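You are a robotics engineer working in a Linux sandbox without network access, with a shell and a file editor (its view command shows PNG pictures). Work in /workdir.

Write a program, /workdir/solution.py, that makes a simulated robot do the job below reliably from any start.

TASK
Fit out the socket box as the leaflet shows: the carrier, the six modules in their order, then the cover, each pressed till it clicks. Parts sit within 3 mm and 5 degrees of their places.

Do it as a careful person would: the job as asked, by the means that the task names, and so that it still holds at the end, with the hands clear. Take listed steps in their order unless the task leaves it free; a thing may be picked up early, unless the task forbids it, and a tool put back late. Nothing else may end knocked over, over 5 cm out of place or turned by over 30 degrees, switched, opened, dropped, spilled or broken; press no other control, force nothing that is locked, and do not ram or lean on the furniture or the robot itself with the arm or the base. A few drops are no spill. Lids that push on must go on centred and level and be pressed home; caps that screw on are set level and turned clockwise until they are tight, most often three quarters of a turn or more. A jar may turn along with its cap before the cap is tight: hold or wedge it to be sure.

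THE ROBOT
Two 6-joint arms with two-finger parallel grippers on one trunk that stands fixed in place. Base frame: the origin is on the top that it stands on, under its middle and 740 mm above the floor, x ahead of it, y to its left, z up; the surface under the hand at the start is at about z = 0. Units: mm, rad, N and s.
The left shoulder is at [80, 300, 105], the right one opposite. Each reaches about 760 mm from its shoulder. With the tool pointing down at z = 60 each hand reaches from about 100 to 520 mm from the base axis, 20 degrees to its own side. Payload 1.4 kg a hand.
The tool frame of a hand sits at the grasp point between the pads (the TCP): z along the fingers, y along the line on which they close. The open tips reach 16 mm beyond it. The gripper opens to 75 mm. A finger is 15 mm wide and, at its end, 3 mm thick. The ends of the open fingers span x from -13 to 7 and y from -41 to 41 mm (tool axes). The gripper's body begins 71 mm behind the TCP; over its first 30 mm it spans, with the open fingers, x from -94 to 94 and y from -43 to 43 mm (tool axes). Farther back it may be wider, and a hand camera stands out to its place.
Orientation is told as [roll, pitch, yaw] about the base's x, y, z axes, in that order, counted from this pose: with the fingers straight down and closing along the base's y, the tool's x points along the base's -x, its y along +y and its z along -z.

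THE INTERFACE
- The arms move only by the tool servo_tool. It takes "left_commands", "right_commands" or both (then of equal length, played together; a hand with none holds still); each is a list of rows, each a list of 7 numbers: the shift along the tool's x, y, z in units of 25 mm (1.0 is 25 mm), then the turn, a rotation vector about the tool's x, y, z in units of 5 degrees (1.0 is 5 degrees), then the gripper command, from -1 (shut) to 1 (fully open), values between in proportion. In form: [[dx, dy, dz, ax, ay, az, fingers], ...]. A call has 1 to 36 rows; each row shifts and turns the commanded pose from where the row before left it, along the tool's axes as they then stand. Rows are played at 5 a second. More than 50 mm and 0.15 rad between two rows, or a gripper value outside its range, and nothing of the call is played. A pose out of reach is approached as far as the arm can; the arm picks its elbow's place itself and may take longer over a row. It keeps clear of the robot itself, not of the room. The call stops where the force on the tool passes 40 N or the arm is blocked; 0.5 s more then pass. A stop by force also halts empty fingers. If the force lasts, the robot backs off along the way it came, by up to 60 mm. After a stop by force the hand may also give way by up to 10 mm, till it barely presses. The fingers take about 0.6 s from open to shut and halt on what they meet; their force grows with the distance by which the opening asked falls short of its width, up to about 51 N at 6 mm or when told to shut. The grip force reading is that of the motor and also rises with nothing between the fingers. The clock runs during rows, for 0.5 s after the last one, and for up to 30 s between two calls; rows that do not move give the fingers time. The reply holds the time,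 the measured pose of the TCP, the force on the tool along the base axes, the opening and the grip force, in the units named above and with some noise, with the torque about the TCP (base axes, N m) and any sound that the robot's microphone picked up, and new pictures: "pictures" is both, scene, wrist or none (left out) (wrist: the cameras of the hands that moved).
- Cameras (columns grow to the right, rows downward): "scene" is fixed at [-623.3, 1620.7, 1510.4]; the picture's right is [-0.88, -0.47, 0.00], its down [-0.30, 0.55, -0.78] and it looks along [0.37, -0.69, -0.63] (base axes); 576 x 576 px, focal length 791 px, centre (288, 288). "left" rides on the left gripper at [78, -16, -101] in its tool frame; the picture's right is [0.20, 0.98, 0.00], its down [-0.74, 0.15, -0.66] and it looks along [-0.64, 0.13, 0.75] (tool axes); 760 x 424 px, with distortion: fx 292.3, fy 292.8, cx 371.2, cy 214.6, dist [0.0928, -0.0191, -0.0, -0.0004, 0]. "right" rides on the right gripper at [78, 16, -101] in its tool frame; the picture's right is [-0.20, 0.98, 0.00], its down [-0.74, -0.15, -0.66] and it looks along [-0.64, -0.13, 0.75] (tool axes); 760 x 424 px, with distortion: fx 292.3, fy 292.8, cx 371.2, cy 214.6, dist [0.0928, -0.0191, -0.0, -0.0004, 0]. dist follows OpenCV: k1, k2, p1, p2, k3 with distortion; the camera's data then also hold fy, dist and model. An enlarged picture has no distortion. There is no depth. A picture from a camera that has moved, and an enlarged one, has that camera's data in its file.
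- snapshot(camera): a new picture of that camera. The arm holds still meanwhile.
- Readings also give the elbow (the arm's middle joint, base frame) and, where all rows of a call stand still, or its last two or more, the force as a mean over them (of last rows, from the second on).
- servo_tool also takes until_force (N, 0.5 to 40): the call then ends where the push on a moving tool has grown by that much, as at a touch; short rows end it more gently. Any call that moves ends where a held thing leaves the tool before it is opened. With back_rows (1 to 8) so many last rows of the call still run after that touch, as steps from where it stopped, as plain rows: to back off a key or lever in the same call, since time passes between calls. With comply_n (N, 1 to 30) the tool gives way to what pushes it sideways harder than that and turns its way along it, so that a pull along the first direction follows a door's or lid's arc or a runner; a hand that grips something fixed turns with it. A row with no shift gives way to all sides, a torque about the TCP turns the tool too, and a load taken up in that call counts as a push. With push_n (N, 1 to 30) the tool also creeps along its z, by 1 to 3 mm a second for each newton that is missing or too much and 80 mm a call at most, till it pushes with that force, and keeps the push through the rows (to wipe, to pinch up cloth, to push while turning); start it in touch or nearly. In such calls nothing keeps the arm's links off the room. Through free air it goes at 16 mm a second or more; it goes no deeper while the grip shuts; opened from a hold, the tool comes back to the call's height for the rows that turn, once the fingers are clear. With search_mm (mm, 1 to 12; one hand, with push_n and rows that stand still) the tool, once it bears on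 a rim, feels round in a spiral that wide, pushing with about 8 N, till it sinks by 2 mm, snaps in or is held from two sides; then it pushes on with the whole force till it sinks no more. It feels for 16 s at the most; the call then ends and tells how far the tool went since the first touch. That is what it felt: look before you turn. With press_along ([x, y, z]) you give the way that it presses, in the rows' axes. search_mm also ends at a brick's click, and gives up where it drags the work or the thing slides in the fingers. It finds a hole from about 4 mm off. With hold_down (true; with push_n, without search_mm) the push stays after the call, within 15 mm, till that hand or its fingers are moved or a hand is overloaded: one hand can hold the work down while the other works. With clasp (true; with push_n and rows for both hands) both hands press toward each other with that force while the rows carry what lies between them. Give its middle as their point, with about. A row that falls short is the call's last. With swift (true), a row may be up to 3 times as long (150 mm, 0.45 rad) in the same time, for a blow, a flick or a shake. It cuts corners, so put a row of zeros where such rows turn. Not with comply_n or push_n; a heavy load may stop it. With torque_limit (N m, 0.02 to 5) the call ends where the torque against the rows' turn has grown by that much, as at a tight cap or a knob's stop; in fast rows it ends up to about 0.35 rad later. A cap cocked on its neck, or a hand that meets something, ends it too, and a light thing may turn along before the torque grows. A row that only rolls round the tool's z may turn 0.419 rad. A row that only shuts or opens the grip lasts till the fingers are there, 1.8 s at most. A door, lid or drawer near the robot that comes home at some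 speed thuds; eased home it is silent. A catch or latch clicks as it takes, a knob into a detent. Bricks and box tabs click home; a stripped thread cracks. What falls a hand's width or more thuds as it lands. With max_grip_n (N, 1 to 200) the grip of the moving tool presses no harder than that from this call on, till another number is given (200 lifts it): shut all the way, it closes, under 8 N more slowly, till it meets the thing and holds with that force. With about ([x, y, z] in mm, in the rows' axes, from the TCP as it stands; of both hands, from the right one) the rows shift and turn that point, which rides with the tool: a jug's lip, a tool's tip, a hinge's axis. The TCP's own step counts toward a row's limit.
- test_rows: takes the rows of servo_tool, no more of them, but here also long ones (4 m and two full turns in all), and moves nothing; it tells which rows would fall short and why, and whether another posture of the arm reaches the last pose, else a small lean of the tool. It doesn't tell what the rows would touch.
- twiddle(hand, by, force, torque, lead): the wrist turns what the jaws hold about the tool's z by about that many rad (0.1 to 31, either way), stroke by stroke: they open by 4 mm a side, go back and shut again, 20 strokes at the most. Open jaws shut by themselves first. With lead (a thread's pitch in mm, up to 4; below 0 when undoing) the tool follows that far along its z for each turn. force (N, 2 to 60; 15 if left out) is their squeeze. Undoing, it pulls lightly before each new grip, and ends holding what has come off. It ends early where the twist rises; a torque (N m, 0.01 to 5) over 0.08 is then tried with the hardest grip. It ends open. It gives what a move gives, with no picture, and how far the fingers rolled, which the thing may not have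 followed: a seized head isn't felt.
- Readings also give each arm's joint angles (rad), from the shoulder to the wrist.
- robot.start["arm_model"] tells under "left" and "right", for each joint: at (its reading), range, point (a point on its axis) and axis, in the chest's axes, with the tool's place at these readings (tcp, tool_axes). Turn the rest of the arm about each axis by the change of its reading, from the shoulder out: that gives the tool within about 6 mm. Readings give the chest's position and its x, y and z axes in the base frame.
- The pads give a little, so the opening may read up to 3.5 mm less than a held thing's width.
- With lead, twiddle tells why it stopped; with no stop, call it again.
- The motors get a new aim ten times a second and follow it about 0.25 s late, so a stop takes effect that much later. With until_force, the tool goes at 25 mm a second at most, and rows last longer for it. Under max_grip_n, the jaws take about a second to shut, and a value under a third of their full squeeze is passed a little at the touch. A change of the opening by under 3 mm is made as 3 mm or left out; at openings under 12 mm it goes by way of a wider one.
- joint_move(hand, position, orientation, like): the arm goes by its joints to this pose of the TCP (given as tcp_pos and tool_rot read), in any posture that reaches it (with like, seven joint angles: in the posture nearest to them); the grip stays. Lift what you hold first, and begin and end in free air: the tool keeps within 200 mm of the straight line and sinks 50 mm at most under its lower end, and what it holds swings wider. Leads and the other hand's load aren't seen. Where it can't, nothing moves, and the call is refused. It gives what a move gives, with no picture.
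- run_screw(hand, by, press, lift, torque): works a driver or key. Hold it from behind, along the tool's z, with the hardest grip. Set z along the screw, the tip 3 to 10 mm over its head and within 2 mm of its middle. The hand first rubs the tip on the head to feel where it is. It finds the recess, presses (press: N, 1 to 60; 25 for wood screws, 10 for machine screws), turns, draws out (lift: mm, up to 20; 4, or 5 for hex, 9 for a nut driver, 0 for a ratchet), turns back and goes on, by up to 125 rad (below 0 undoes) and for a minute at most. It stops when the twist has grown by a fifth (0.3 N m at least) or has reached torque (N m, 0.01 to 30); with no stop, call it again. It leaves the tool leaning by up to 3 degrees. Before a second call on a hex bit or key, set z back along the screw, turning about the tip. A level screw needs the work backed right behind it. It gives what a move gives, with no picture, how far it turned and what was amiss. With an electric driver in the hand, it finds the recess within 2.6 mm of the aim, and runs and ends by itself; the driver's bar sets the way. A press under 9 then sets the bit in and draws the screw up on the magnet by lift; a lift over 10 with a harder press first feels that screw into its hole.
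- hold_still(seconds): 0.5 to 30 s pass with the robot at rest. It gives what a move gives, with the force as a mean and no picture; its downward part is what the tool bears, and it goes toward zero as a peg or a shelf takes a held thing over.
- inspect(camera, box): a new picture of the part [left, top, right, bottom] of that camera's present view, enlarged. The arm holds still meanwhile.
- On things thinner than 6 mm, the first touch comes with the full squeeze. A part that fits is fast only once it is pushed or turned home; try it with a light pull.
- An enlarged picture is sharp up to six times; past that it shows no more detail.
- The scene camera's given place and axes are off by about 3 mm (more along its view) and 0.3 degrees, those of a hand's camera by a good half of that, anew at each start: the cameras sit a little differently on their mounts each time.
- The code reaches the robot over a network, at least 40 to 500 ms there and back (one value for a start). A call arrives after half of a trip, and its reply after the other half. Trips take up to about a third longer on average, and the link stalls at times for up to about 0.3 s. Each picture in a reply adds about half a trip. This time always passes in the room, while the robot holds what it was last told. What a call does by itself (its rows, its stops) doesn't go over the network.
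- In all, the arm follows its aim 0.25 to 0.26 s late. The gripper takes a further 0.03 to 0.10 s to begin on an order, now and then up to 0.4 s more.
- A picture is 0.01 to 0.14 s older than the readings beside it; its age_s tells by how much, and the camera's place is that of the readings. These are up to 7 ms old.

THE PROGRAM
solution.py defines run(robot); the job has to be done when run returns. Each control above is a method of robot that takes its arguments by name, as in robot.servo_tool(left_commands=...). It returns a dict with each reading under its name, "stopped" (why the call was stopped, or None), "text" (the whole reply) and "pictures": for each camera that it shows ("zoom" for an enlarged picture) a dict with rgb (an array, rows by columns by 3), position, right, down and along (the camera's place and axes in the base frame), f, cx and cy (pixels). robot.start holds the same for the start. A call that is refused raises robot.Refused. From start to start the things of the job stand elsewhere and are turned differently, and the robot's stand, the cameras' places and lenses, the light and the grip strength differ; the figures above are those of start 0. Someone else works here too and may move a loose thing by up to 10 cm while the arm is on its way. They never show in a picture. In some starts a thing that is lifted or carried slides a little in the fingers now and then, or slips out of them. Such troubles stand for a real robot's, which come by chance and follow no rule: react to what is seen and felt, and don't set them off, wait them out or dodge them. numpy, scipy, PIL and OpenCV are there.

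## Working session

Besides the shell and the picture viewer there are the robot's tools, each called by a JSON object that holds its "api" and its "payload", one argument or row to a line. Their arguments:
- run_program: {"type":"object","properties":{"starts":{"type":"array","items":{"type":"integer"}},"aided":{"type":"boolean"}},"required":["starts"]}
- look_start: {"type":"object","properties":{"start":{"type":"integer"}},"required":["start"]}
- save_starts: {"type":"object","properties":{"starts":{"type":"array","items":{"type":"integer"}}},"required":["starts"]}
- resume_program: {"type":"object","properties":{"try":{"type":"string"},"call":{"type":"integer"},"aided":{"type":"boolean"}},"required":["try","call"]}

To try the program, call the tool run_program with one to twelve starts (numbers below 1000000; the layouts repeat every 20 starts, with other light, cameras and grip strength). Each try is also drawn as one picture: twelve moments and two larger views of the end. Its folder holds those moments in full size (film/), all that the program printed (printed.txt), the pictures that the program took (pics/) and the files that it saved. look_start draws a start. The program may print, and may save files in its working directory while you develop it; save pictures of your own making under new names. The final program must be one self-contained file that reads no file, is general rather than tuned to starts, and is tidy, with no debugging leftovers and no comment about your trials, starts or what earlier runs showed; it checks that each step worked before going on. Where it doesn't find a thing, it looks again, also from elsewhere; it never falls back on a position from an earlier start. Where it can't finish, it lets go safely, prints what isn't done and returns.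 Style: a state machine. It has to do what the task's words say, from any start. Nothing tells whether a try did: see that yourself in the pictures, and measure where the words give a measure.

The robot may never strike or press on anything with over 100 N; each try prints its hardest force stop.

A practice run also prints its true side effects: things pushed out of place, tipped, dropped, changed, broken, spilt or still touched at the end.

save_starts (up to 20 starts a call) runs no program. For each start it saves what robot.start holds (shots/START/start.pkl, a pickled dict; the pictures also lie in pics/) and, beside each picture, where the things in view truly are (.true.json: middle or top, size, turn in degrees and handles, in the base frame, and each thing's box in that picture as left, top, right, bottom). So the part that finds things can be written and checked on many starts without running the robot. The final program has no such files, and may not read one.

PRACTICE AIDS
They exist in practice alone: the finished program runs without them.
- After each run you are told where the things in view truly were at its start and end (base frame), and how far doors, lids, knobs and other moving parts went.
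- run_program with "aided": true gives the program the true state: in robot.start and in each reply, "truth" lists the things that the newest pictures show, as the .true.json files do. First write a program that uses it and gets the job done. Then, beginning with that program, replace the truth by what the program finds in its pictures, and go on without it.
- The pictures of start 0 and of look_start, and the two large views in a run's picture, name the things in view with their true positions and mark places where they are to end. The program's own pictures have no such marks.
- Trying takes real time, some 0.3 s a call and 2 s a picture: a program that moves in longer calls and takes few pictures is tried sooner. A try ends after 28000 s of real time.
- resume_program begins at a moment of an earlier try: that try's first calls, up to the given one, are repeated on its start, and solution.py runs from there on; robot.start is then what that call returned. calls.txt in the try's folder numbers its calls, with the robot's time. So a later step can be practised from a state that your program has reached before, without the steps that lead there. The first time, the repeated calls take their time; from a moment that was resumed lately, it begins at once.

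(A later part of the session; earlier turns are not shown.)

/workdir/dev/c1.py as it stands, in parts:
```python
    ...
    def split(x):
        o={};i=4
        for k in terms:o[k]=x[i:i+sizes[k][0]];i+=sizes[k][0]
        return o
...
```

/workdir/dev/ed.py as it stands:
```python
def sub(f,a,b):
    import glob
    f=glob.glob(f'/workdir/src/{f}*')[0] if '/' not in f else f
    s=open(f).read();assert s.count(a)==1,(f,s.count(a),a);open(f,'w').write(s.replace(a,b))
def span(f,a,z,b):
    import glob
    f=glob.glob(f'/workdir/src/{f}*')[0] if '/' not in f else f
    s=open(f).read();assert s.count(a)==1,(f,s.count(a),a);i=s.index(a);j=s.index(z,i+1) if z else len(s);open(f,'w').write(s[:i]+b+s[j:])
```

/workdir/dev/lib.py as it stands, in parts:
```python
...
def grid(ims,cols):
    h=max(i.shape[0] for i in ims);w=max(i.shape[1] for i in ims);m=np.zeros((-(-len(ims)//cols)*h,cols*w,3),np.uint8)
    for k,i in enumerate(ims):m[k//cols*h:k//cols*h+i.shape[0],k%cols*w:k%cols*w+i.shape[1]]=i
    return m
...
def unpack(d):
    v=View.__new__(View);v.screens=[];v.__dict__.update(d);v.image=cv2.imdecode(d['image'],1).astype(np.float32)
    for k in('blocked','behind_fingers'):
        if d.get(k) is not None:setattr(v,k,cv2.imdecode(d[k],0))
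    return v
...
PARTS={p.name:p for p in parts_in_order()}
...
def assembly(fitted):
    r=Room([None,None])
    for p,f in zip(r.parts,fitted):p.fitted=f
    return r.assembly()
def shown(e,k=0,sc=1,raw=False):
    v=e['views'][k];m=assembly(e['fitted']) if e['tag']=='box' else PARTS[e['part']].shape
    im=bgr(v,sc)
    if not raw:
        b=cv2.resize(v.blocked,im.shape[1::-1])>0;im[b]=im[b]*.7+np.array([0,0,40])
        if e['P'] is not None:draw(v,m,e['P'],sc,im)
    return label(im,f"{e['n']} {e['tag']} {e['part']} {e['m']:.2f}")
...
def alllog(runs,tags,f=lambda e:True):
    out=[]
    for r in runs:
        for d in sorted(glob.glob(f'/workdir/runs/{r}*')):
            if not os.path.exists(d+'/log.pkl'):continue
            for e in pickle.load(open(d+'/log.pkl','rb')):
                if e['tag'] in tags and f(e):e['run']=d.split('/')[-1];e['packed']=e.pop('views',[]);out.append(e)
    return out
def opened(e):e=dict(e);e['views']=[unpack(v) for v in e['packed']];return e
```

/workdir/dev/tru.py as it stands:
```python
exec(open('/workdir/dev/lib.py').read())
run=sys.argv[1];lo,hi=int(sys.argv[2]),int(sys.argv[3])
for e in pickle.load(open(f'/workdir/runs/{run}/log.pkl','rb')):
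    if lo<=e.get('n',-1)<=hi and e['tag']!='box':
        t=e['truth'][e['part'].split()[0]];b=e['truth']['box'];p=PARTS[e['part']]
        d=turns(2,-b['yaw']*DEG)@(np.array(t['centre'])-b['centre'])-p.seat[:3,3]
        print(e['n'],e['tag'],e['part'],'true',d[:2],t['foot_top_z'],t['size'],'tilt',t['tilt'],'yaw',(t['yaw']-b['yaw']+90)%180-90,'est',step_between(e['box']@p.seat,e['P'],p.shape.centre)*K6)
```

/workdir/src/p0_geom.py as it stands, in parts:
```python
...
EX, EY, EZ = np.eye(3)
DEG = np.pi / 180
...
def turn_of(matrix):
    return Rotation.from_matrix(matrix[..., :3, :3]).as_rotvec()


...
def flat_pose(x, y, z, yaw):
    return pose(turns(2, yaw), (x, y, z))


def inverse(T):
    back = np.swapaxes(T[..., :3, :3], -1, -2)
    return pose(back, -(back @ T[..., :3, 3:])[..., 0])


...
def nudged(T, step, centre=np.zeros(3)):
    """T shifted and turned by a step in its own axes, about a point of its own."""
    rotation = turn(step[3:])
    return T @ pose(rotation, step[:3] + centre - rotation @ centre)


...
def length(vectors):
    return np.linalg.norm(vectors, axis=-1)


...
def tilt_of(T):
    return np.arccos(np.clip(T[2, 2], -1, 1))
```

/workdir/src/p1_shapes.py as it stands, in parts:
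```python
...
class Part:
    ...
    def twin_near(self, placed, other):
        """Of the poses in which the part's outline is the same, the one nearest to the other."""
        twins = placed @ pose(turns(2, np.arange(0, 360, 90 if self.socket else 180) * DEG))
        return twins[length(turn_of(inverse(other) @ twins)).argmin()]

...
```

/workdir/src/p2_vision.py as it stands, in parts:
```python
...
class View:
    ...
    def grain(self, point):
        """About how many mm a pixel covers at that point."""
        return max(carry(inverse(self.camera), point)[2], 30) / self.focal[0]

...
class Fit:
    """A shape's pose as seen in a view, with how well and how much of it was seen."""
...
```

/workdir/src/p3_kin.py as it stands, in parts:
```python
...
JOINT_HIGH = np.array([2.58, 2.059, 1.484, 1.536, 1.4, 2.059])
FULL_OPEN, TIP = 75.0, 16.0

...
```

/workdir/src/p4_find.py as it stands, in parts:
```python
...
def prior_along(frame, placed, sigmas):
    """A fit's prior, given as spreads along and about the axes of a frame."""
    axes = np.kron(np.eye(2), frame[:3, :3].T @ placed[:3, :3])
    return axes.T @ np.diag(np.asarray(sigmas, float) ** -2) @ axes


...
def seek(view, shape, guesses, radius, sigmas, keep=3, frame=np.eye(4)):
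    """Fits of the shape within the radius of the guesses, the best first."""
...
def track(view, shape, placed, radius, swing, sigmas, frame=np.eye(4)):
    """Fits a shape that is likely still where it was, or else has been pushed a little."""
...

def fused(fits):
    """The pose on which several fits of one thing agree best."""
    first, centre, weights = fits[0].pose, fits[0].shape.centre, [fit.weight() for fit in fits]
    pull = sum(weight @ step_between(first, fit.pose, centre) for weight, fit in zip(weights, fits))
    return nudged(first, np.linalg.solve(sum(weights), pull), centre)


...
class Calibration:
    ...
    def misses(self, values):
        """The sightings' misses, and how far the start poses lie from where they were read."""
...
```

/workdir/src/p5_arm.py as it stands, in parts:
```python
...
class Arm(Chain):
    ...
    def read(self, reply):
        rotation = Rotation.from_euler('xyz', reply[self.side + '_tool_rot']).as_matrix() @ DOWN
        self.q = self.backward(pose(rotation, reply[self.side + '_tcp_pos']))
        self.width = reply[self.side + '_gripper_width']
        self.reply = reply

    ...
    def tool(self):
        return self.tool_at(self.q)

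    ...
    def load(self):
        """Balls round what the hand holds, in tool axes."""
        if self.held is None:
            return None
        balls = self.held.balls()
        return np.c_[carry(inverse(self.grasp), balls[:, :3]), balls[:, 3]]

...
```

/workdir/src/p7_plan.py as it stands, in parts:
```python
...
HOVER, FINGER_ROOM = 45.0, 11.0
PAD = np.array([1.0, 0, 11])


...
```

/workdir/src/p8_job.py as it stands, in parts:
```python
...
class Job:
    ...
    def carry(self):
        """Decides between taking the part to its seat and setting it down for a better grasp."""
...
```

View /workdir/pics/a.png

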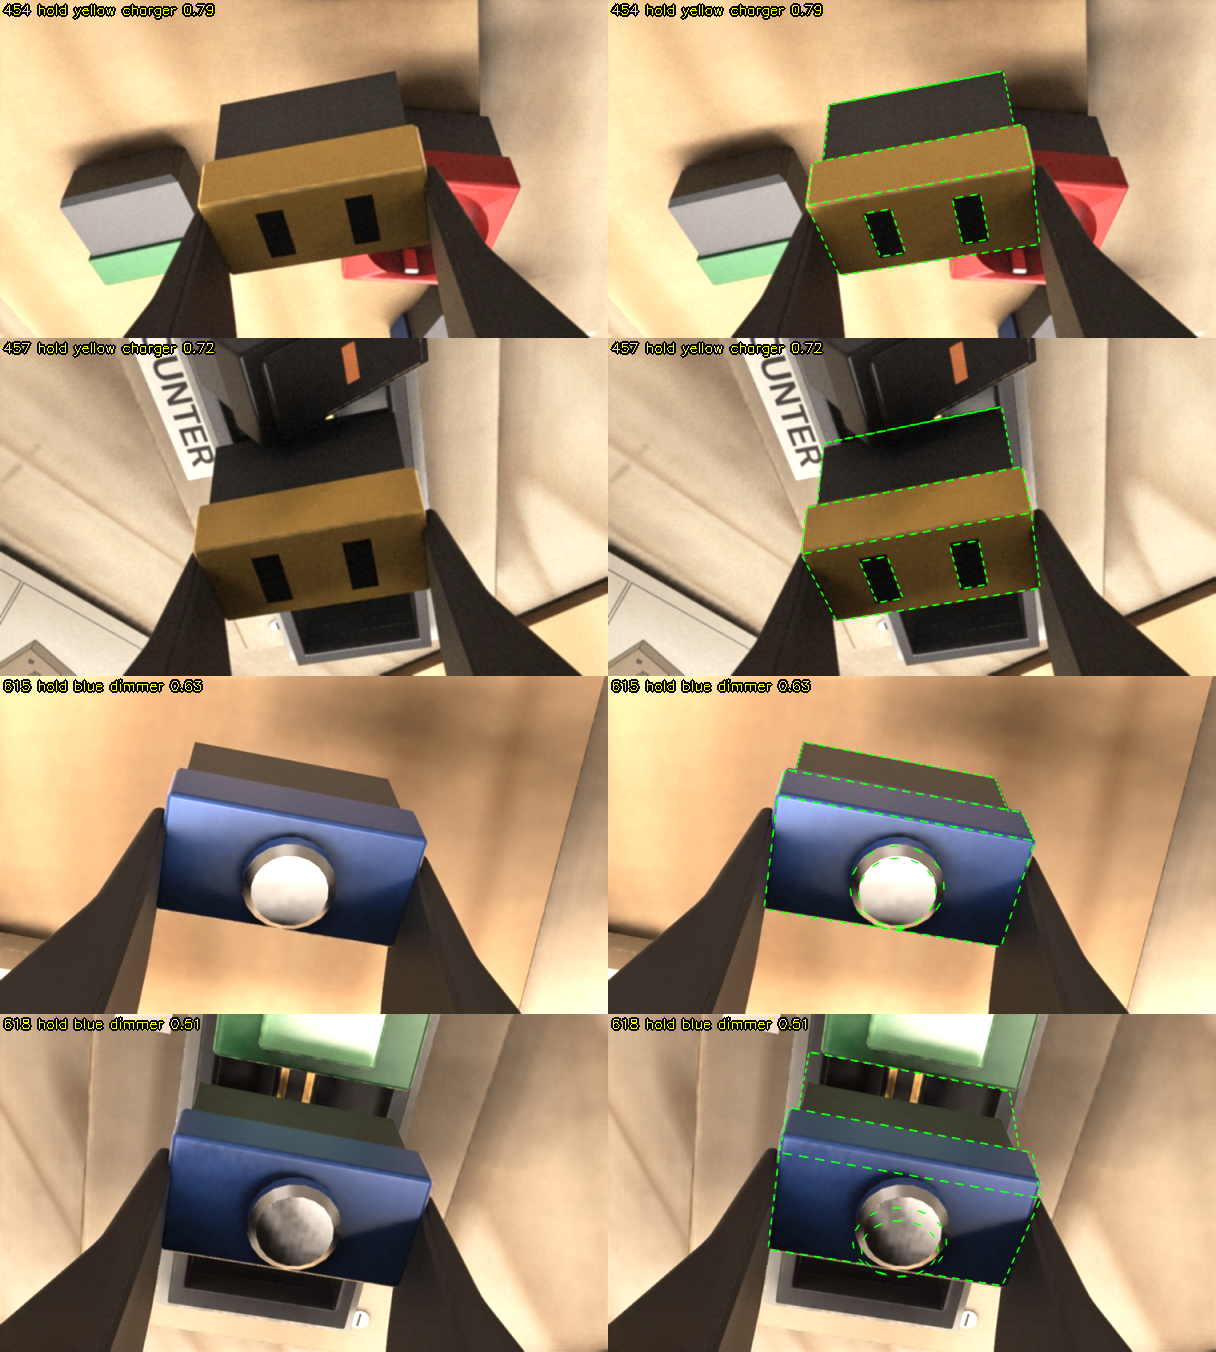

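```bash
cd /workdir && cat > dev/h2.py <<'EOF'
exec(open('/workdir/dev/lib.py').read())
np.set_printoptions(precision=1,suppress=True,linewidth=190)
L=alllog(sys.argv[1].split(','),['hold','watch'])
prev=None;n=0
for e in L:
    if e['tag']=='watch':prev=None;continue
    p=PARTS[e['part']];H=inverse(e['tool'])@e['P']
    if prev and prev['run']==e['run'] and prev['part']==e['part']:
        H0=inverse(prev['tool'])@prev['P'];H=p.twin_near(H,H0);n+=1
        pad=carry(inverse(H0),PAD);d=np.r_[carry(H,pad)-PAD,turn_of(H[:3,:3]@H0[:3,:3].T)*57.3]
        if length(d[:3])>1.3 or length(d[3:])>2.5:print(e['run'],e['n'],e['part'],f"{prev['m']:.2f} {e['m']:.2f}",d,e['width'],'tilt',f"{tilt_of(e['P'])/DEG:.0f}",e['truth'][e['part'].split()[0]]['tilt'])
    prev=e
print(n)
EOF
python3 dev/h2.py 016,017,018,019; grep -l "left the tool" runs/*/log.txt
```

```text
017_start0 224 black rocker 0.85 0.85 [-1.  -0.1  1.5  0.3 -2.4  0.1] 44.1 tilt 3 3
017_start2 287 black rocker 0.85 0.86 [-0.9 -0.2  1.2 -0.4 -3.2 -0.4] 44.1 tilt 4 3
017_start2 291 black rocker 0.86 0.89 [-0.3 -0.1  0.8  0.2  3.4  0.1] 44.1 tilt 2 1
018_start0 218 black rocker 0.85 0.85 [-0.9 -0.1  1.4  0.3 -2.4  0.2] 44.1 tilt 3 3
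018_start0 445 red socket 0.75 0.76 [ 0.8  0.2 -1.4 -0.4  4.1 -0.2] 44.2 tilt 4 4
018_start2 247 black rocker 0.81 0.88 [-1.1 -0.2  0.8  0.   0.1  0.1] 44.1 tilt 0 1
018_start2 307 yellow charger 0.78 0.49 [-0.3 -0.   1.5  0.3  3.9  0.1] 44.1 tilt 10 10
018_start2 462 blue dimmer 0.86 0.80 [-0.9 -0.3  1.4  0.  -1.1  0.3] 44.1 tilt 1 2
019_start1 241 black rocker 0.73 0.84 [ 0.9 -0.  -0.8 -0.4 -8.3  0.2] 44.0 tilt 9 17
019_start1 485 blue dimmer 0.81 0.83 [-1.  -0.1  2.1  0.1  1.2  0.1] 44.0 tilt 1 2
019_start1 719 cover 0.56 0.54 [ 0.7  0.   2.3 -0.4 -0.2  0. ] 58.9 tilt 0 0
019_start3 279 yellow charger 0.51 0.68 [-0.1  0.2 -0.5 -0.9 -6.6 -0.4] 44.1 tilt 5 7
019_start3 283 yellow charger 0.68 0.61 [ 0.4  0.1 -0.9 -1.  -2.4 -0.1] 44.1 tilt 3 3
019_start3 291 yellow charger 0.61 0.68 [-0.4 -0.2  0.9  0.7  2.5 -0.5] 44.1 tilt 2 2
019_start3 340 green pilot light 0.85 0.83 [-0.6 -0.1  1.1 -0.4 -3.9 -1. ] 44.1 tilt 5 1
019_start3 388 blue dimmer 0.82 0.81 [-1.3 -0.1  2.4 -0.1 -0.1 -0.4] 44.1 tilt 1 1
019_start3 492 cover 0.53 0.57 [ 2.1  0.1 -1.   2.8 -0.1 -0.5] 59.1 tilt 3 1
019_start4 280 white socket 0.57 0.46 [1.  0.1 3.4 0.1 0.4 0. ] 44.1 tilt 0 0
019_start4 309 black rocker 0.75 0.77 [ 0.2 -0.2 -0.4  0.6 -3.9  0.2] 43.7 tilt 2 4
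019_start4 373 black rocker 0.56 0.52 [ 1.   0.2 -1.2 -1.6 -7.7 -0.2] 44.5 tilt 7 4
019_start4 382 black rocker 0.52 0.51 [-2.9  1.7  1.8 -2.2 14.2  0.9] 44.5 tilt 14 7
019_start4 457 yellow charger 0.79 0.72 [ 0.1  0.1 -0.5 -0.6  2.9 -0.9] 44.1 tilt 3 0
019_start4 618 blue dimmer 0.63 0.51 [ 0.  -0.2 -1.4  0.9 14.3  0.8] 44.1 tilt 14 1
019_start4 621 blue dimmer 0.51 0.70 [ 0.2  0.   0.2  0.4 -6.6  0.3] 44.1 tilt 7 15
019_start4 627 blue dimmer 0.70 0.78 [-0.2  0.1  0.5  0.  -4.3 -0.4] 44.1 tilt 4 8
019_start5 234 black rocker 0.77 0.77 [-0.4  0.4 -0.2 -0.3 -7.1  0.2] 44.2 tilt 7 4
019_start5 312 yellow charger 0.77 0.61 [ 0.3 -0.1  0.  -1.1 -7.  -0.8] 44.2 tilt 7 4
019_start5 477 blue dimmer 0.83 0.80 [ 0.4 -0.2 -0.6 -0.8  3.5 -0.7] 44.2 tilt 3 2
019_start5 720 cover 0.56 0.58 [ 1.3 -0.  -0.5  0.6 -0.3 -0.1] 59.2 tilt 0 1
019_start6 294 black rocker 0.81 0.78 [ 0.7  0.3 -1.6  0.3 -0.7  0.2] 43.9 tilt 0 3
019_start6 351 yellow charger 0.74 0.62 [ 0.5  0.1 -1.5  0.1 -3.3 -0.1] 43.9 tilt 2 9
019_start6 403 green pilot light 0.75 0.62 [-0.4  0.4  3.  -0.3  7.8 -0.6] 43.9 tilt 2 6
019_start6 480 blue dimmer 0.83 0.80 [-1.   0.2  1.6 -0.1 -3.2 -0.3] 43.9 tilt 4 2
019_start7 421 yellow charger 0.52 0.63 [-0.3  0.   0.7  0.6 -2.5  0.4] 44.2 tilt 3 11
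019_start7 480 green pilot light 0.50 0.75 [-0.8 -0.3  1.9  0.1 -1.8 -0.4] 43.9 tilt 12 11
019_start7 710 cover 0.44 0.53 [-0.1 -0.   2.2  0.5  3.8  0. ] 59.2 tilt 4 4
287
runs/019_start4/log.txt
runs/019_start7/log.txt
```

```bash
cd /workdir && cat > dev/shw.py <<'EOF'
exec(open('/workdir/dev/lib.py').read())
ims=[]
for a in sys.argv[1:]:
    run,ns=a.split(':');ns=[int(n) for n in ns.split(',')]
    for e in pickle.load(open(f'/workdir/runs/{run}/log.pkl','rb')):
        if e.get('n') in ns:
            e['views']=[unpack(v) for v in e['views']]
            for k in range(len(e['views'])):ims.append(cv2.convertScaleAbs(shown(e,k,0.7),None,1.35))
cv2.imwrite('/workdir/pics/a.png',grid(ims,2 if len(ims)<5 else 3))
EOF
python3 dev/shw.py 019_start6:351,403 019_start7:421 019_start3:277 019_start1:239,241,367,503 019_start5:234
```

```text
(no output)
```

View /workdir/pics/a.png

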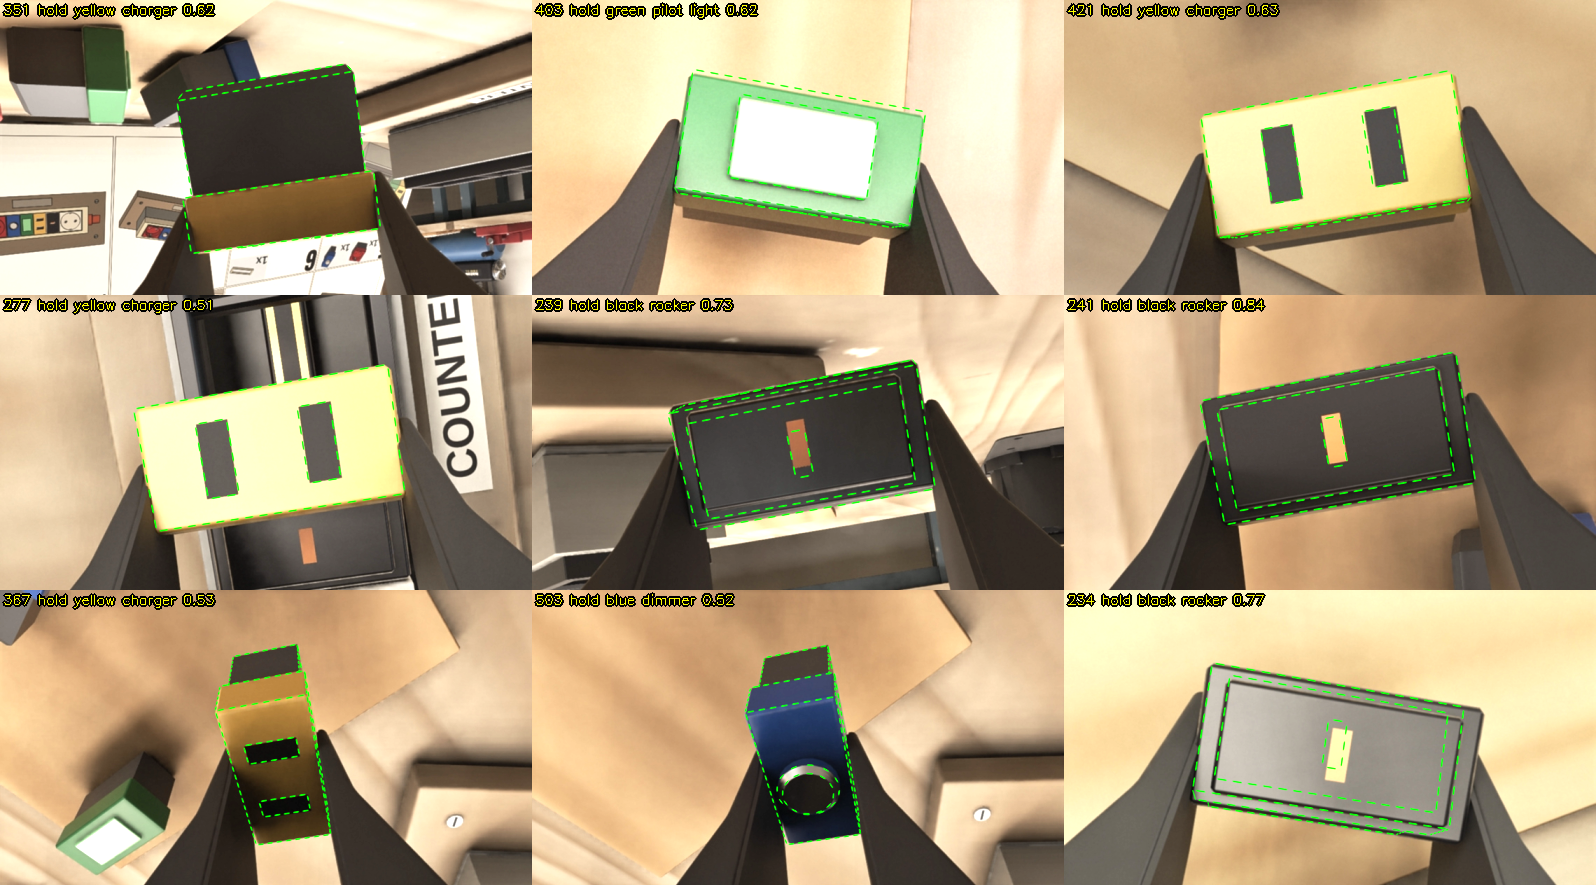

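```bash
cd /workdir && for s in 1 3; do awk '/== insert/{p=1} /== press/{p=0} p' runs/019_start$s/log.txt | grep -v TEXT | sed 's/inhand.*//; s/ F .*//; s/  */ /g; s/^\[\([0-9]*\) [0-9]*\]/\1/' | grep -v hold | sed -n '10,62p'; done
```

```text
166 == insert 
168 box white 0.71 [-0.6 -1.2 -0.1 0. -0. 0.2] 
174 over [-0.8 0.9 42.5 0.2 -0.2 0.1]
175 box white 0.73 [-0.1 0.9 1.3 0. 0. -0.2] 
184 over [ 0.6 0.2 27.2 -0. -0.4 0.1]
185 box white 0.69 [-0.1 0.8 -1.1 -0. -0. -0.2] 
199 over [ 0.2 0.2 26.5 0. -0.6 0. ]
200 lowered False [ 0.5 0.5 2.1 0.2 -0.2 -0. ]
302 == insert 
304 box black 0.64 [ 0. -1.6 0.1 -0. -0. 0.3] 
309 over [-0.8 -0.3 41.2 0.2 0. 0.1]
310 box black 0.66 [-0.3 0.5 1. 0. 0. -0.1] 
315 over [-0.6 0.1 27.6 0.2 0.4 -0.3]
316 box black 0.66 [-0.3 0.9 -0.9 -0. 0. -0.1] 
319 over [-0.4 0.4 26.9 0.1 0.1 0. ]
320 lowered False [ 1.6 1. 13. 0.4 0.9 0.3]
387 == insert 
389 box yellow 0.61 [ 0.5 -0.3 0.2 0. -0. 0.1] 
393 over [ 0.7 -0.7 42.1 -0.2 0.1 0.2]
394 box yellow 0.59 [ 0. 0.6 0.4 -0. 0. -0. ] 
408 over [-0.7 -0.2 27.4 -0. 0.5 0.1]
409 box yellow 0.57 [-0.2 0.3 -0.4 -0. 0. -0.1] 
415 over [ 0.4 0.3 26.3 0.2 0.2 0.1]
416 lowered False [ 0.8 0.6 6.8 0.4 0.3 -0. ]
442 == insert 
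444 box green 0.63 [ 0.8 -2.2 0.1 -0. 0. 0.3] 
448 over [-0.6 0.8 43.8 -0. 0.5 0.1]
449 box green 0.62 [-0.4 0.4 1.2 0. 0. 0. ] 
459 over [ 0.4 0.3 27.4 -0.2 0.4 0.3]
460 box green 0.62 [ 0.7 1.9 -0.9 -0. -0. -0.1] 
464 over [ 0.1 0.2 27. -0.1 0.1 0.1]
465 lowered False [-0.9 0.7 7. 0.4 0.8 -0. ]
572 == insert 
574 box blue 0.61 [-0.7 -1.6 -0.1 0. 0. 0.2] 
579 over [ 1. -0.6 43.4 0. -0.1 0.2]
580 box blue 0.61 [-0.4 0.3 0.6 -0. -0. 0.1] 
586 over [-0.3 -0. 26.2 0. -0. 0.4]
587 box blue 0.59 [ 0.3 0.8 -1. 0. 0. -0.1] 
594 over [-0.6 0.4 27.3 0.2 -0. 0.2]
595 lowered False [ 0.1 1.6 7.3 0.5 0.2 -0. ]
614 == insert 
616 box red 0.58 [-0.3 -1.5 -0.2 0. 0.1 0.2] 
618 over [ 0.5 0.4 41.4 0.2 -0.2 0.1]
619 box red 0.55 [ 0.2 0.7 0.5 -0. -0. -0.1] 
625 over [-0.1 -0.1 26.1 0. -0.1 0. ]
626 box red 0.53 [-0.3 0.5 -0.2 0. -0. -0. ] 
629 over [ 0.2 -0.6 27.2 0.1 -0.2 0.2]
630 lowered False [ 0.9 2.2 0.6 0.4 -0. -0. ]
652 == insert 
654 box cover 0.61 [ 1.5 -0.2 -0.8 0. -0.1 -0.3] 
656 box cover 0.56 [-0.4 0.8 -1.1 0. -0. 0.2] 
658 over [-0.2 -0.5 31.1 -0.1 0. -0.1]
659 box cover 0.53 [-0.1 -0.1 0.5 0. 0. 0.2] 
174 == insert 
176 box white 0.64 [ 0.4 1.4 -1.4 0. -0.1 0. ] 
179 over [-0. -0.7 41.3 -0.3 0.3 -0.1]
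180 box white 0.64 [ 0.3 0.1 0.4 0. 0. -0.1] 
191 over [-0.3 -0.2 26.6 0. 0.1 0.1]
192 box white 0.65 [-0.2 0. -0. 0. -0. -0. ] 
193 over [-0.3 0. 26.9 -0. 0.1 -0. ]
194 lowered False [-1.1 -0.3 1.1 0.1 0.1 0.1]
241 == insert 
243 box black 0.66 [-0.5 -0.2 0.1 -0. 0.1 0.1] 
245 over [-0.1 0.2 44.2 -0. -0.1 -0.2]
246 box black 0.68 [-0.4 -0.1 -0.1 0. 0. 0. ] 
248 over [ 0. -0.5 26.8 0. 0.1 0.2]
249 box black 0.69 [-0.2 0.2 -0.1 -0. -0. 0.1] 
252 over [ 0.6 0. 27.1 0.1 0.6 0.2]
253 lowered False [ 0.3 0.5 6.8 0.3 0.1 -0.2]
273 == insert 
276 box yellow 0.70 [ 0.9 -0.2 0.4 -0. 0. 0.1] 
277 over [-0.2 1.4 42.6 -0.4 -1.6 0.3]
278 box yellow 0.70 [-0. 0. 0.1 -0. 0. -0. ] 
281 over [-0.3 0.2 26.9 0.5 0.3 -0.5]
282 box yellow 0.69 [ 1.4 -0.8 0.2 -0. -0. -0.4] 
286 over [-0.4 -0.2 26.2 0.1 0.1 0.1]
287 lowered False [-0. -2.5 19. -0.1 -2.9 -0.1]
288 INTERRUPTED the yellow charger did not go in
288 == recover 
288 == choose 
288 == carry 
288 carry inf 6.005089427094445
288 == set_down 
297 watch yellow 0.51 [ 1.4 2.5 4. -0.6 -0.6 0.1] [ 0.9 -0.1 3. ] tilt 1/0 yaw -0
297 == choose 
297 CHOICE yellow charger right cost 0.6 lean 10 tool tilt 11 seat 0.3585355632295164
297 == pick 
300 watch yellow 0.72 [-0.9 -0.3 -3.8 0.8 2.5 0.7] [ 0.4 -0.7 -0.8] tilt 2/0 yaw 1
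303 watch yellow 0.63 [ 0.2 0.4 -0.1 -0.4 0.2 -0.2] [ 0.3 -0.3 -0.9] tilt 2/0 yaw 0
305 down [ 0.4 -0.7 0.8]
306 grip 44.1 44.5
308 == carry 
308 == insert 
310 box yellow 0.70 [-1.4 1. -1.1 0. -0.1 0.1] 
312 over [ 0.6 0. 43.5 0.2 -0.2 0. ]
313 box yellow 0.68 [-0.2 0.1 -0.2 -0. 0. 0.1] 
315 over [ 0.5 0.5 27.9 0.3 -0. -0. ]
316 box yellow 0.66 [-0.3 0.3 0.4 0. 0. 0. ] 
320 over [-0.3 -0. 26.3 0.1 -0.2 0.1]
321 lowered False [ 0.9 -0.2 7.6 0.3 -0.4 -0.1]
357 == insert 
359 box green 0.70 [ 0.5 -0.1 -0.3 0. -0. -0.1] 
361 over [-0.7 0.4 42.5 0.2 0.3 0. ]
362 box green 0.70 [-0.1 -0.1 0.3 -0. -0. 0. ] 
364 over [-0.1 0.6 26.7 0.1 0.2 -0.1]
365 box green 0.68 [ 0.1 -0.1 0. -0. 0. 0. ] 
```

```bash
cd /workdir && for f in runs/01[789]*/log.txt; do echo $f; awk '/== press/{n=$5; s=""} /pushed/{s=s" "$4":"$8$9$10; if($5=="True")s=s"!"} /== verify/{if(s!="")print "  ",n,s; s=""} /\] verify/{print "     ",$0}' $f | grep -v '!' ; done; grep -h -o "heard.*" runs/01[789]*/log.txt | sort | uniq -c; grep -h "pushed" runs/01[89]*/log.txt | grep True | awk '{print $4}' | sort | uniq -c; awk '/== press black/{p=1} p{print; n++} n>8{exit}' runs/019_start3/log.txt | cut -c1-150
```

```text
runs/019_start1/log.txt
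runs/019_start3/log.txt
runs/019_start4/log.txt
   black  8:11.10.3-0.6 14:10.20.4-0.6 20:7.40.5-0.1 26:3.90.70.4 32:2.80.80.4
      [354 56] verify [-1.  -3.8  1.  -0.2 -1.3 -0.4]
   black  8:0.0.50.8 14:-1.10.50.9 20:-2.60.61.1 26:-6.70.81.8 32:-8.40.92.
      [396 59] verify [-1.3 -0.9  1.6 -0.6 -1.4 -0.5]
   black  8:0.6,16.3]w 14:1.2,21.9]w 20:0.8,25.3]w 26:1.7,32.4]w 32:-1.9,35.6]w
      [422 59] verify [-2.3 -0.1  1.7 -0.6 -0.5 -0.8]
   black  8:2.0,9.4]w 14:0.3,19.8]w 20:0.1,23.6]w 26:-0.6,28.3]w 32:-1.2,33.6]w
      [440 60] verify [-1.1 -0.2  0.6 -0.9 -0.6 -0.9]
   green  8:6.2-0.1-0.3 14:4.80.-0.3 20:2.30.10.1 26:-3.30.20.9 32:-5.50.41.1
runs/019_start5/log.txt
   black  8:4.4-0.30.3 14:0.4-0.50.1 20:-1.-0.8-0.1 26:-2.6-3.-1.1 32:-3.3-5.-1.4
      [274 41] verify [-0.5 -0.   1.2 -0.5  0.3  0.5]
runs/019_start6/log.txt
runs/019_start7/log.txt
      1 heard: pop, pop | stops so far: 1, the hardest at 40 N
     43 heard: snap
      2 heard: snap | stops so far: 1, the hardest at 40 N
      1 heard: snap | stops so far: 1, the hardest at 40 N | stopped in row 1 (right hand): the force on the tool passed its limit at 40 N (the readings are from after the stop); the commanded pose is now the measured one
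     25 14
     14 20
      4 26
      1 32
      1 8
[253 39] == press black rocker
[254 39] pushed 8 False [ 0.3 -0.1  4.6  0.2 -0.  -0.1] F [2.3, 1.4, 14.9] w 44.1
[255 39] TEXT None heard: snap
[255 39] pushed 14 True [ 0.3 -0.8 -1.9 -0.2  0.1 -0.1] F [1.9, -0.4, 16.6] w 44.1
[258 39] == verify black rocker
[259 39] == choose 
[259 40] CHOICE yellow charger right cost 7.4 lean 40 tool tilt 45 seat inf
[259 40] == pick 
[262 40] watch yellow 0.80 [-0.4  0.3  0.5  0.4  0.8  0.1] [ 1.8 -1.5  1.1] tilt 86/85 yaw 3
```

```bash
cd /workdir && grep -B6 -A8 "pop, pop" runs/019*/log.txt | cut -c1-220; python3 dev/tru.py 019_start4 339 440 | cut -c1-200; ls runs/019_start4; cat runs/019_start4/printed.txt
```

```text
runs/019_start4/log.txt-[1090 226] TEXT None stops so far: 1, the hardest at 40 N
runs/019_start4/log.txt-[1091 226] TEXT None stops so far: 1, the hardest at 40 N
runs/019_start4/log.txt-[1092 226] TEXT None stops so far: 1, the hardest at 40 N
runs/019_start4/log.txt-[1092 226] over [-1.4 -1.7 13.4 -0.5  0.3 -0.1] F [0.2, -1.0, 2.8] w 58.9
runs/019_start4/log.txt-[1093 226] box cover 0.42 [-0.2 -0.3 -0.7 -0.  -0.  -0.3] 
runs/019_start4/log.txt-[1093 226] INTERRUPTED the box is not where it was
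runs/019_start4/log.txt:[1094 226] TEXT None heard: pop, pop | stops so far: 1, the hardest at 40 N
runs/019_start4/log.txt-[1095 226] TEXT None stops so far: 1, the hardest at 40 N
runs/019_start4/log.txt-[1096 226] TEXT None stops so far: 1, the hardest at 40 N
339 hold black rocker true [-0.73  2.32] [71.0, 111.0] [22.0, 45.0, 40.0] tilt 1 yaw 0.0 est [-1.03  2.07 28.64  0.32  2.58  0.7 ]
354 watch black rocker true [-0.96 -1.28] [56.0, 102.0] [22.0, 45.0, 40.0] tilt 7 yaw -1.0 est [-1.41 -3.69  0.95 -0.25 -1.3  -0.45]
358 watch black rocker true [-0.96 -1.28] [56.0, 102.0] [22.0, 45.0, 40.0] tilt 7 yaw -1.0 est [-3.65 -3.37  2.51  0.36 -0.32 -0.26]
361 watch black rocker true [-0.96 -1.28] [56.0, 102.0] [22.0, 45.0, 40.0] tilt 7 yaw -1.0 est [-4.03 -2.85  2.41  0.74  0.86  0.01]
367 hold black rocker true [-2.33 -0.91] [103.0, 147.0] [22.0, 45.0, 40.0] tilt 5 yaw 0.0 est [-5.15 -2.75 49.58  0.74 -2.24  0.48]
370 hold black rocker true [2.   1.59] [103.0, 146.0] [22.0, 45.0, 40.0] tilt 3 yaw -1.0 est [-1.91  0.28 50.18 -0.86  0.74  0.05]
373 hold black rocker true [3.73 2.59] [94.0, 137.0] [22.0, 45.0, 40.0] tilt 4 yaw -1.0 est [ 0.82  2.92 40.93  1.48 -7.39  0.38]
382 hold black rocker true [ 5.23 -0.01] [78.0, 123.0] [22.0, 45.0, 40.0] tilt 7 yaw -1.0 est [ 0.32  1.36 26.71  2.07 14.21 -1.31]
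396 watch black rocker true [-1.83 -1.78] [56.0, 102.0] [22.0, 45.0, 40.0] tilt 6 yaw 0.0 est [-1.75 -0.69  1.56 -0.57 -1.44 -0.46]
422 watch black rocker true [-0.36  3.69] [51.0, 103.0] [22.0, 45.0, 40.0] tilt 18 yaw 0.0 est [-2.42  0.1   1.73 -0.58 -0.48 -0.76]
440 watch black rocker true [0.14 2.82] [46.0, 103.0] [22.0, 45.0, 40.0] tilt 31 yaw 0.0 est [-1.31  0.07  0.65 -0.88 -0.57 -0.87]
calls.txt
ck1024.pkl
ck1025.pkl
ck1068.pkl
ck122.pkl
ck135.pkl
ck156.pkl
ck163.pkl
ck164.pkl
ck180.pkl
ck188.pkl
ck201.pkl
ck209.pkl
ck221.pkl
ck222.pkl
ck264.pkl
ck277.pkl
ck289.pkl
ck294.pkl
ck295.pkl
ck307.pkl
ck315.pkl
ck327.pkl
ck344.pkl
ck352.pkl
ck355.pkl
ck367.pkl
ck386.pkl
ck394.pkl
ck396.pkl
ck420.pkl
ck422.pkl
ck438.pkl
ck441.pkl
ck454.pkl
ck476.pkl
ck492.pkl
ck499.pkl
ck500.pkl
ck511.pkl
ck519.pkl
ck533.pkl
ck549.pkl
ck557.pkl
ck558.pkl
ck574.pkl
ck582.pkl
ck593.pkl
ck602.pkl
ck615.pkl
ck632.pkl
ck640.pkl
ck641.pkl
ck658.pkl
ck666.pkl
ck677.pkl
ck701.pkl
ck706.pkl
ck707.pkl
ck722.pkl
ck748.pkl
ck749.pkl
ck792.pkl
ck815.pkl
ck816.pkl
ck858.pkl
ck882.pkl
ck883.pkl
ck926.pkl
ck954.pkl
ck955.pkl
ck998.pkl
film
film.png
log.pkl
log.txt
pics
printed.txt
solution.py
221 pick stopped in row 9 (right hand): the held thing left the tool; the commanded pose is now the
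476 insert the yellow charger did not go in
The press ended early: stopped in row 1 (right hand): the force on the tool passed its limit at 40 N (the readings are from after the stop); the commanded pose is now the measured one
748 insert the box is not where it was
815 insert the box is not where it was
882 insert the box is not where it was
954 insert the box is not where it was
1024 insert the box is not where it was
1093 insert the box is not where it was
The left arm could not clear away: the arm fell short.
Not fitted: cover.
JUDGE ['black rocker [-266.8  342.4] 97.0 yaw -76.0 tilt 30', 'yellow charger [0.6 0.3] 1.0 yaw 0.0 tilt 4', 'cover [-299.3  360.3] 80.0 yaw -87.0 tilt 14'] 11111110 states {'survey': 1, 'pick': 17, 'insert': 15, 'set_down': 7, 'search': 6, 'tap': 2}
```

```bash
cd /workdir && cat > dev/b1.py <<'EOF'
exec(open('/workdir/dev/lib.py').read())
L=alllog(['019'],['box'],lambda e:'tool' in e and e['tool'] is not None)
rng=np.random.default_rng(0);out=[]
def stat(f):
    reach=max(.5/f.view.grain(carry(f.pose,f.shape.centre)),.9)
    s=f.strength*np.exp(-.5*(f.misses()[0]/reach)**2)
    hi=f.points[:,2]>30
    return f.edges,s[hi].sum()/(hi.sum()+3),(s>.35).sum()/(len(s)+3),f.seen
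L=[e for e in L if e['m']>.41]
L=sorted(L,key=lambda e:e['m']);L=L[:30]+L[30::6]
for e in L:
    e=opened(e);v=e['views'][0];m=assembly(e['fitted']);P=e['P']
    g=stat(track(v,m,P,0,0,(2,2,1,.001,.001,.01),P))
    bad=[]
    for k in range(3):
        a=rng.uniform(0,6.3) if k else 0;r=rng.uniform(20,80)*rng.choice([-1,1]);Q=P@flat_pose(r*np.cos(a),r*np.sin(a),0,rng.normal()*(.2 if k else .02))
        bad.append(stat(track(v,m,Q,8,1.5*DEG,(2,2,1,.001,.001,.01),Q)))
    out.append((g,bad))
G=np.array([o[0] for o in out]);B=np.array([o[1] for o in out])
print('good',np.percentile(G,[0,5,25,50],axis=0).T);print('bad along',np.percentile(B[:,0],[50,75,90,100],axis=0).T);print('bad any',np.percentile(B[:,1:].reshape(-1,4),[50,75,90,100],axis=0).T)
EOF
time python3 dev/b1.py
```

```text
good [[0.5  0.53 0.57 0.62]
 [0.48 0.52 0.58 0.64]
 [0.61 0.69 0.74 0.81]
 [0.19 0.23 0.36 0.4 ]]
bad along [[0.41 0.49 0.57 0.74]
 [0.38 0.47 0.58 0.88]
 [0.54 0.62 0.74 0.88]
 [0.36 0.46 0.54 0.99]]
bad any [[0.21 0.24 0.3  0.64]
 [0.22 0.26 0.3  0.67]
 [0.23 0.28 0.35 0.81]
 [0.43 0.49 0.57 0.93]]
real	1m38.801s
user	1m37.326s
sys	0m1.213s
```

```bash
cd /workdir && cat > /tmp/e.py <<'EOF'
exec(open('/workdir/dev/ed.py').read())
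sub('p4','def fused(fits):','''def in_fingers(view, part, tool, grasp):
    """Fits of a held part: one as it was last seen to sit, and the best one if it may have slid."""
    placed, sigmas = tool @ inverse(grasp), (4, 2, 3, 0.03, 0.15, 0.03)
    steady = Fit(view, part.shape, placed, np.repeat([0.01, 0.0002], 3), (0.8, 0.5))
    fit = Fit(view, part.shape, placed, prior_along(tool, placed, sigmas), (3, 2, 1.3, 0.8, 0.5))
    for step, count in ((2 if part.frame else 6, 3), (3 if part.frame else 8, 11)):
        swings = sorted(np.arange(-count, count + 1) * step * DEG, key=abs)
        guesses = [nudged(tool, np.r_[0, 0, 0, swing * EY], PAD) @ inverse(grasp) for swing in swings]
        slid = seek(view, part.shape, guesses, 3 * count, sigmas, 3, tool)[0]
        fit = slid if slid.merit > fit.merit + 0.04 else fit
        if max(fit.merit, steady.merit) > 0.5:
            break
    return steady, fit


def fused(fits):''')
sub('p7','PAD = np.array([1.0, 0, 11])\n','')
sub('p3','FULL_OPEN, TIP = 75.0, 16.0','FULL_OPEN, TIP, PAD = 75.0, 16.0, np.array([1.0, 0, 11])')
EOF
python3 /tmp/e.py; cat > dev/h3.py <<'EOF'
exec(open('/workdir/dev/lib.py').read())
np.set_printoptions(precision=1,suppress=True,linewidth=190)
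L=alllog(sys.argv[1].split(','),['hold','watch']);G=None;small=[]
for e in L:
    if e['tag']=='watch':G=None;continue
    e=opened(e);v=e['views'][0];p=PARTS[e['part']];tool=e['tool'];v.screens=[(assembly(e['fitted']),e['box'])]
    if G is None:
        G=inverse(in_fingers(v,p,tool,inverse(e['P'])@tool)[1].pose)@tool;continue
    if length((inverse(e['box'])@e['P'])[:2,3]-p.seat[:2,3])>20:continue
    G=inverse(p.twin_near(tool@inverse(G),e['P']))@tool
    s,f=in_fingers(v,p,tool,G);H0=inverse(G);H=inverse(tool)@f.pose
    d=np.r_[carry(H,carry(G,PAD))-PAD,turn_of(H[:3,:3]@H0[:3,:3].T)*57.3]
    if length(d[:3])>1 or length(d[3:])>2 or f.merit>s.merit+.09:print(e['run'],e['n'],e['part'],f"{s.merit:.2f} {f.merit:.2f}",d,'tilt',f"{tilt_of(s.pose)/DEG:.0f} {tilt_of(f.pose)/DEG:.0f}",e['truth'][e['part'].split()[0]]['tilt'])
    else:small.append(f.merit-s.merit)
print(len(small),np.percentile(small,[10,50,90])*100)
EOF
(python3 dev/h3.py 019_start1,019_start3,019_start4 > /tmp/o1 &  python3 dev/h3.py 018,019_start5,019_start6,019_start7 > /tmp/o2; wait; cat /tmp/o1 /tmp/o2)
```

```text
019_start1 719 cover 0.32 0.55 [ 0.8  0.1  2.3 -0.5 -0.3  0.1] tilt 0 0 0
019_start1 725 cover 0.32 0.56 [ 0.7  0.1  2.3 -0.4 -0.2  0.1] tilt 1 0 1
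019_start1 728 cover 0.35 0.58 [ 1.2  0.1  2.2 -0.6 -0.2  0.1] tilt 1 0 1
019_start3 244 black rocker 0.75 0.79 [ 0.8  0.1 -0.8 -0.  -0.2 -0.2] tilt 1 0 1
019_start3 247 black rocker 0.76 0.77 [ 0.7  0.1 -0.7  0.  -0.9 -0.1] tilt 1 0 1
019_start3 277 yellow charger 0.50 0.54 [-0.1 -0.1  0.8  0.4  2.  -0.1] tilt 3 1 7
019_start3 279 yellow charger 0.50 0.53 [-0.2 -0.1  0.8  0.3  2.  -0. ] tilt 3 1 7
019_start3 492 cover 0.55 0.57 [ 1.6  0.1 -1.   2.6  0.1 -0.5] tilt 0 3 1
019_start4 152 carrier 0.66 0.69 [ 0.7 -0.4 -1.3 -0.2  0.5 -0.1] tilt 0 0 1
019_start4 280 white socket 0.22 0.45 [1.  0.  3.2 0.1 0.8 0.1] tilt 0 0 0
019_start4 282 white socket 0.22 0.45 [1.  0.1 3.3 0.1 0.8 0.1] tilt 0 0 0
019_start4 287 white socket 0.23 0.44 [ 1.1 -0.   3.   0.   0.7  0.2] tilt 1 0 0
019_start4 339 black rocker 0.73 0.76 [-0.  -0.1  0.  -0.7  2.8 -0.4] tilt 0 3 1
019_start4 373 black rocker 0.45 0.52 [-0.5  0.1 -0.3 -1.8 -3.9  0.1] tilt 1 5 4
019_start4 382 black rocker 0.46 0.57 [-8.7  2.1 -6.6 -2.4 76.8 -2.7] tilt 7 84 7
019_start4 457 yellow charger 0.74 0.75 [ 0.1  0.1 -0.2 -0.3  2.8 -0.6] tilt 0 3 0
019_start4 466 yellow charger 0.73 0.77 [-0.1  0.1 -0.1 -0.4  2.2 -0.5] tilt 2 0 3
019_start4 489 yellow charger 0.69 0.76 [-0.2  0.1  0.  -0.3  2.4 -0.5] tilt 2 0 3
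019_start4 536 green pilot light 0.80 0.79 [-0.4 -0.   0.3 -0.2  2.  -0.1] tilt 1 1 1
73 [-0.4  0.3  1.6]
018_start0 144 carrier 0.66 0.67 [ 0.6 -0.4 -1.  -0.5  0.5 -0.2] tilt 0 1 1
018_start0 146 carrier 0.65 0.67 [ 0.6 -0.4 -1.1 -0.5  0.5 -0.2] tilt 0 1 1
018_start0 151 carrier 0.59 0.60 [ 0.6 -0.4 -1.2 -0.8  0.5 -0. ] tilt 1 0 1
018_start0 244 black rocker 0.76 0.80 [ 0.1  0.   0.3 -1.4  2.  -0.8] tilt 0 2 1
018_start0 304 yellow charger 0.78 0.79 [ 0.7  0.2 -1.1  0.1 -0.3  0. ] tilt 0 1 0
018_start0 310 yellow charger 0.77 0.79 [ 0.8  0.2 -1.2 -0.  -0.4 -0.1] tilt 1 1 1
018_start0 420 blue dimmer 0.50 0.60 [ 0.5 -0.3 -0.7  0.2  0.3  0.1] tilt 1 1 0
018_start0 445 red socket 0.74 0.76 [ 0.8  0.2 -1.5 -0.8  4.1 -0.5] tilt 0 4 4
018_start0 450 red socket 0.74 0.75 [ 0.8  0.2 -1.5 -0.3  4.1 -0.2] tilt 4 0 0
018_start0 453 red socket 0.74 0.72 [ 0.8  0.1 -1.4 -0.6  4.2 -0.4] tilt 4 0 1
019_start6 608 cover 0.60 0.62 [ 1.1  0.1 -0.3  0.2 -0.1 -0. ] tilt 0 0 1
019_start7 330 black rocker 0.70 0.75 [ 0.7 -0.1 -0.8  0.3  1.4  0.2] tilt 1 2 1
019_start7 572 blue dimmer 0.52 0.61 [-0.4 -0.1  0.3 -0.8 -1.   0.3] tilt 0 1 1
019_start7 748 cover 0.57 0.57 [-1.   0.   0.3  0.1  0.2  0. ] tilt 0 0 1
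110 [-0.5  0.4  1.4]
```

```bash
cd /workdir && grep "red" runs/018_start0/log.txt | cut -c1-150 | tail -14; python3 dev/shw.py 018_start0:442,445 019_start4:277,280
```

```text
grep: runs/018_start0/log.txt: No such file or directory
```

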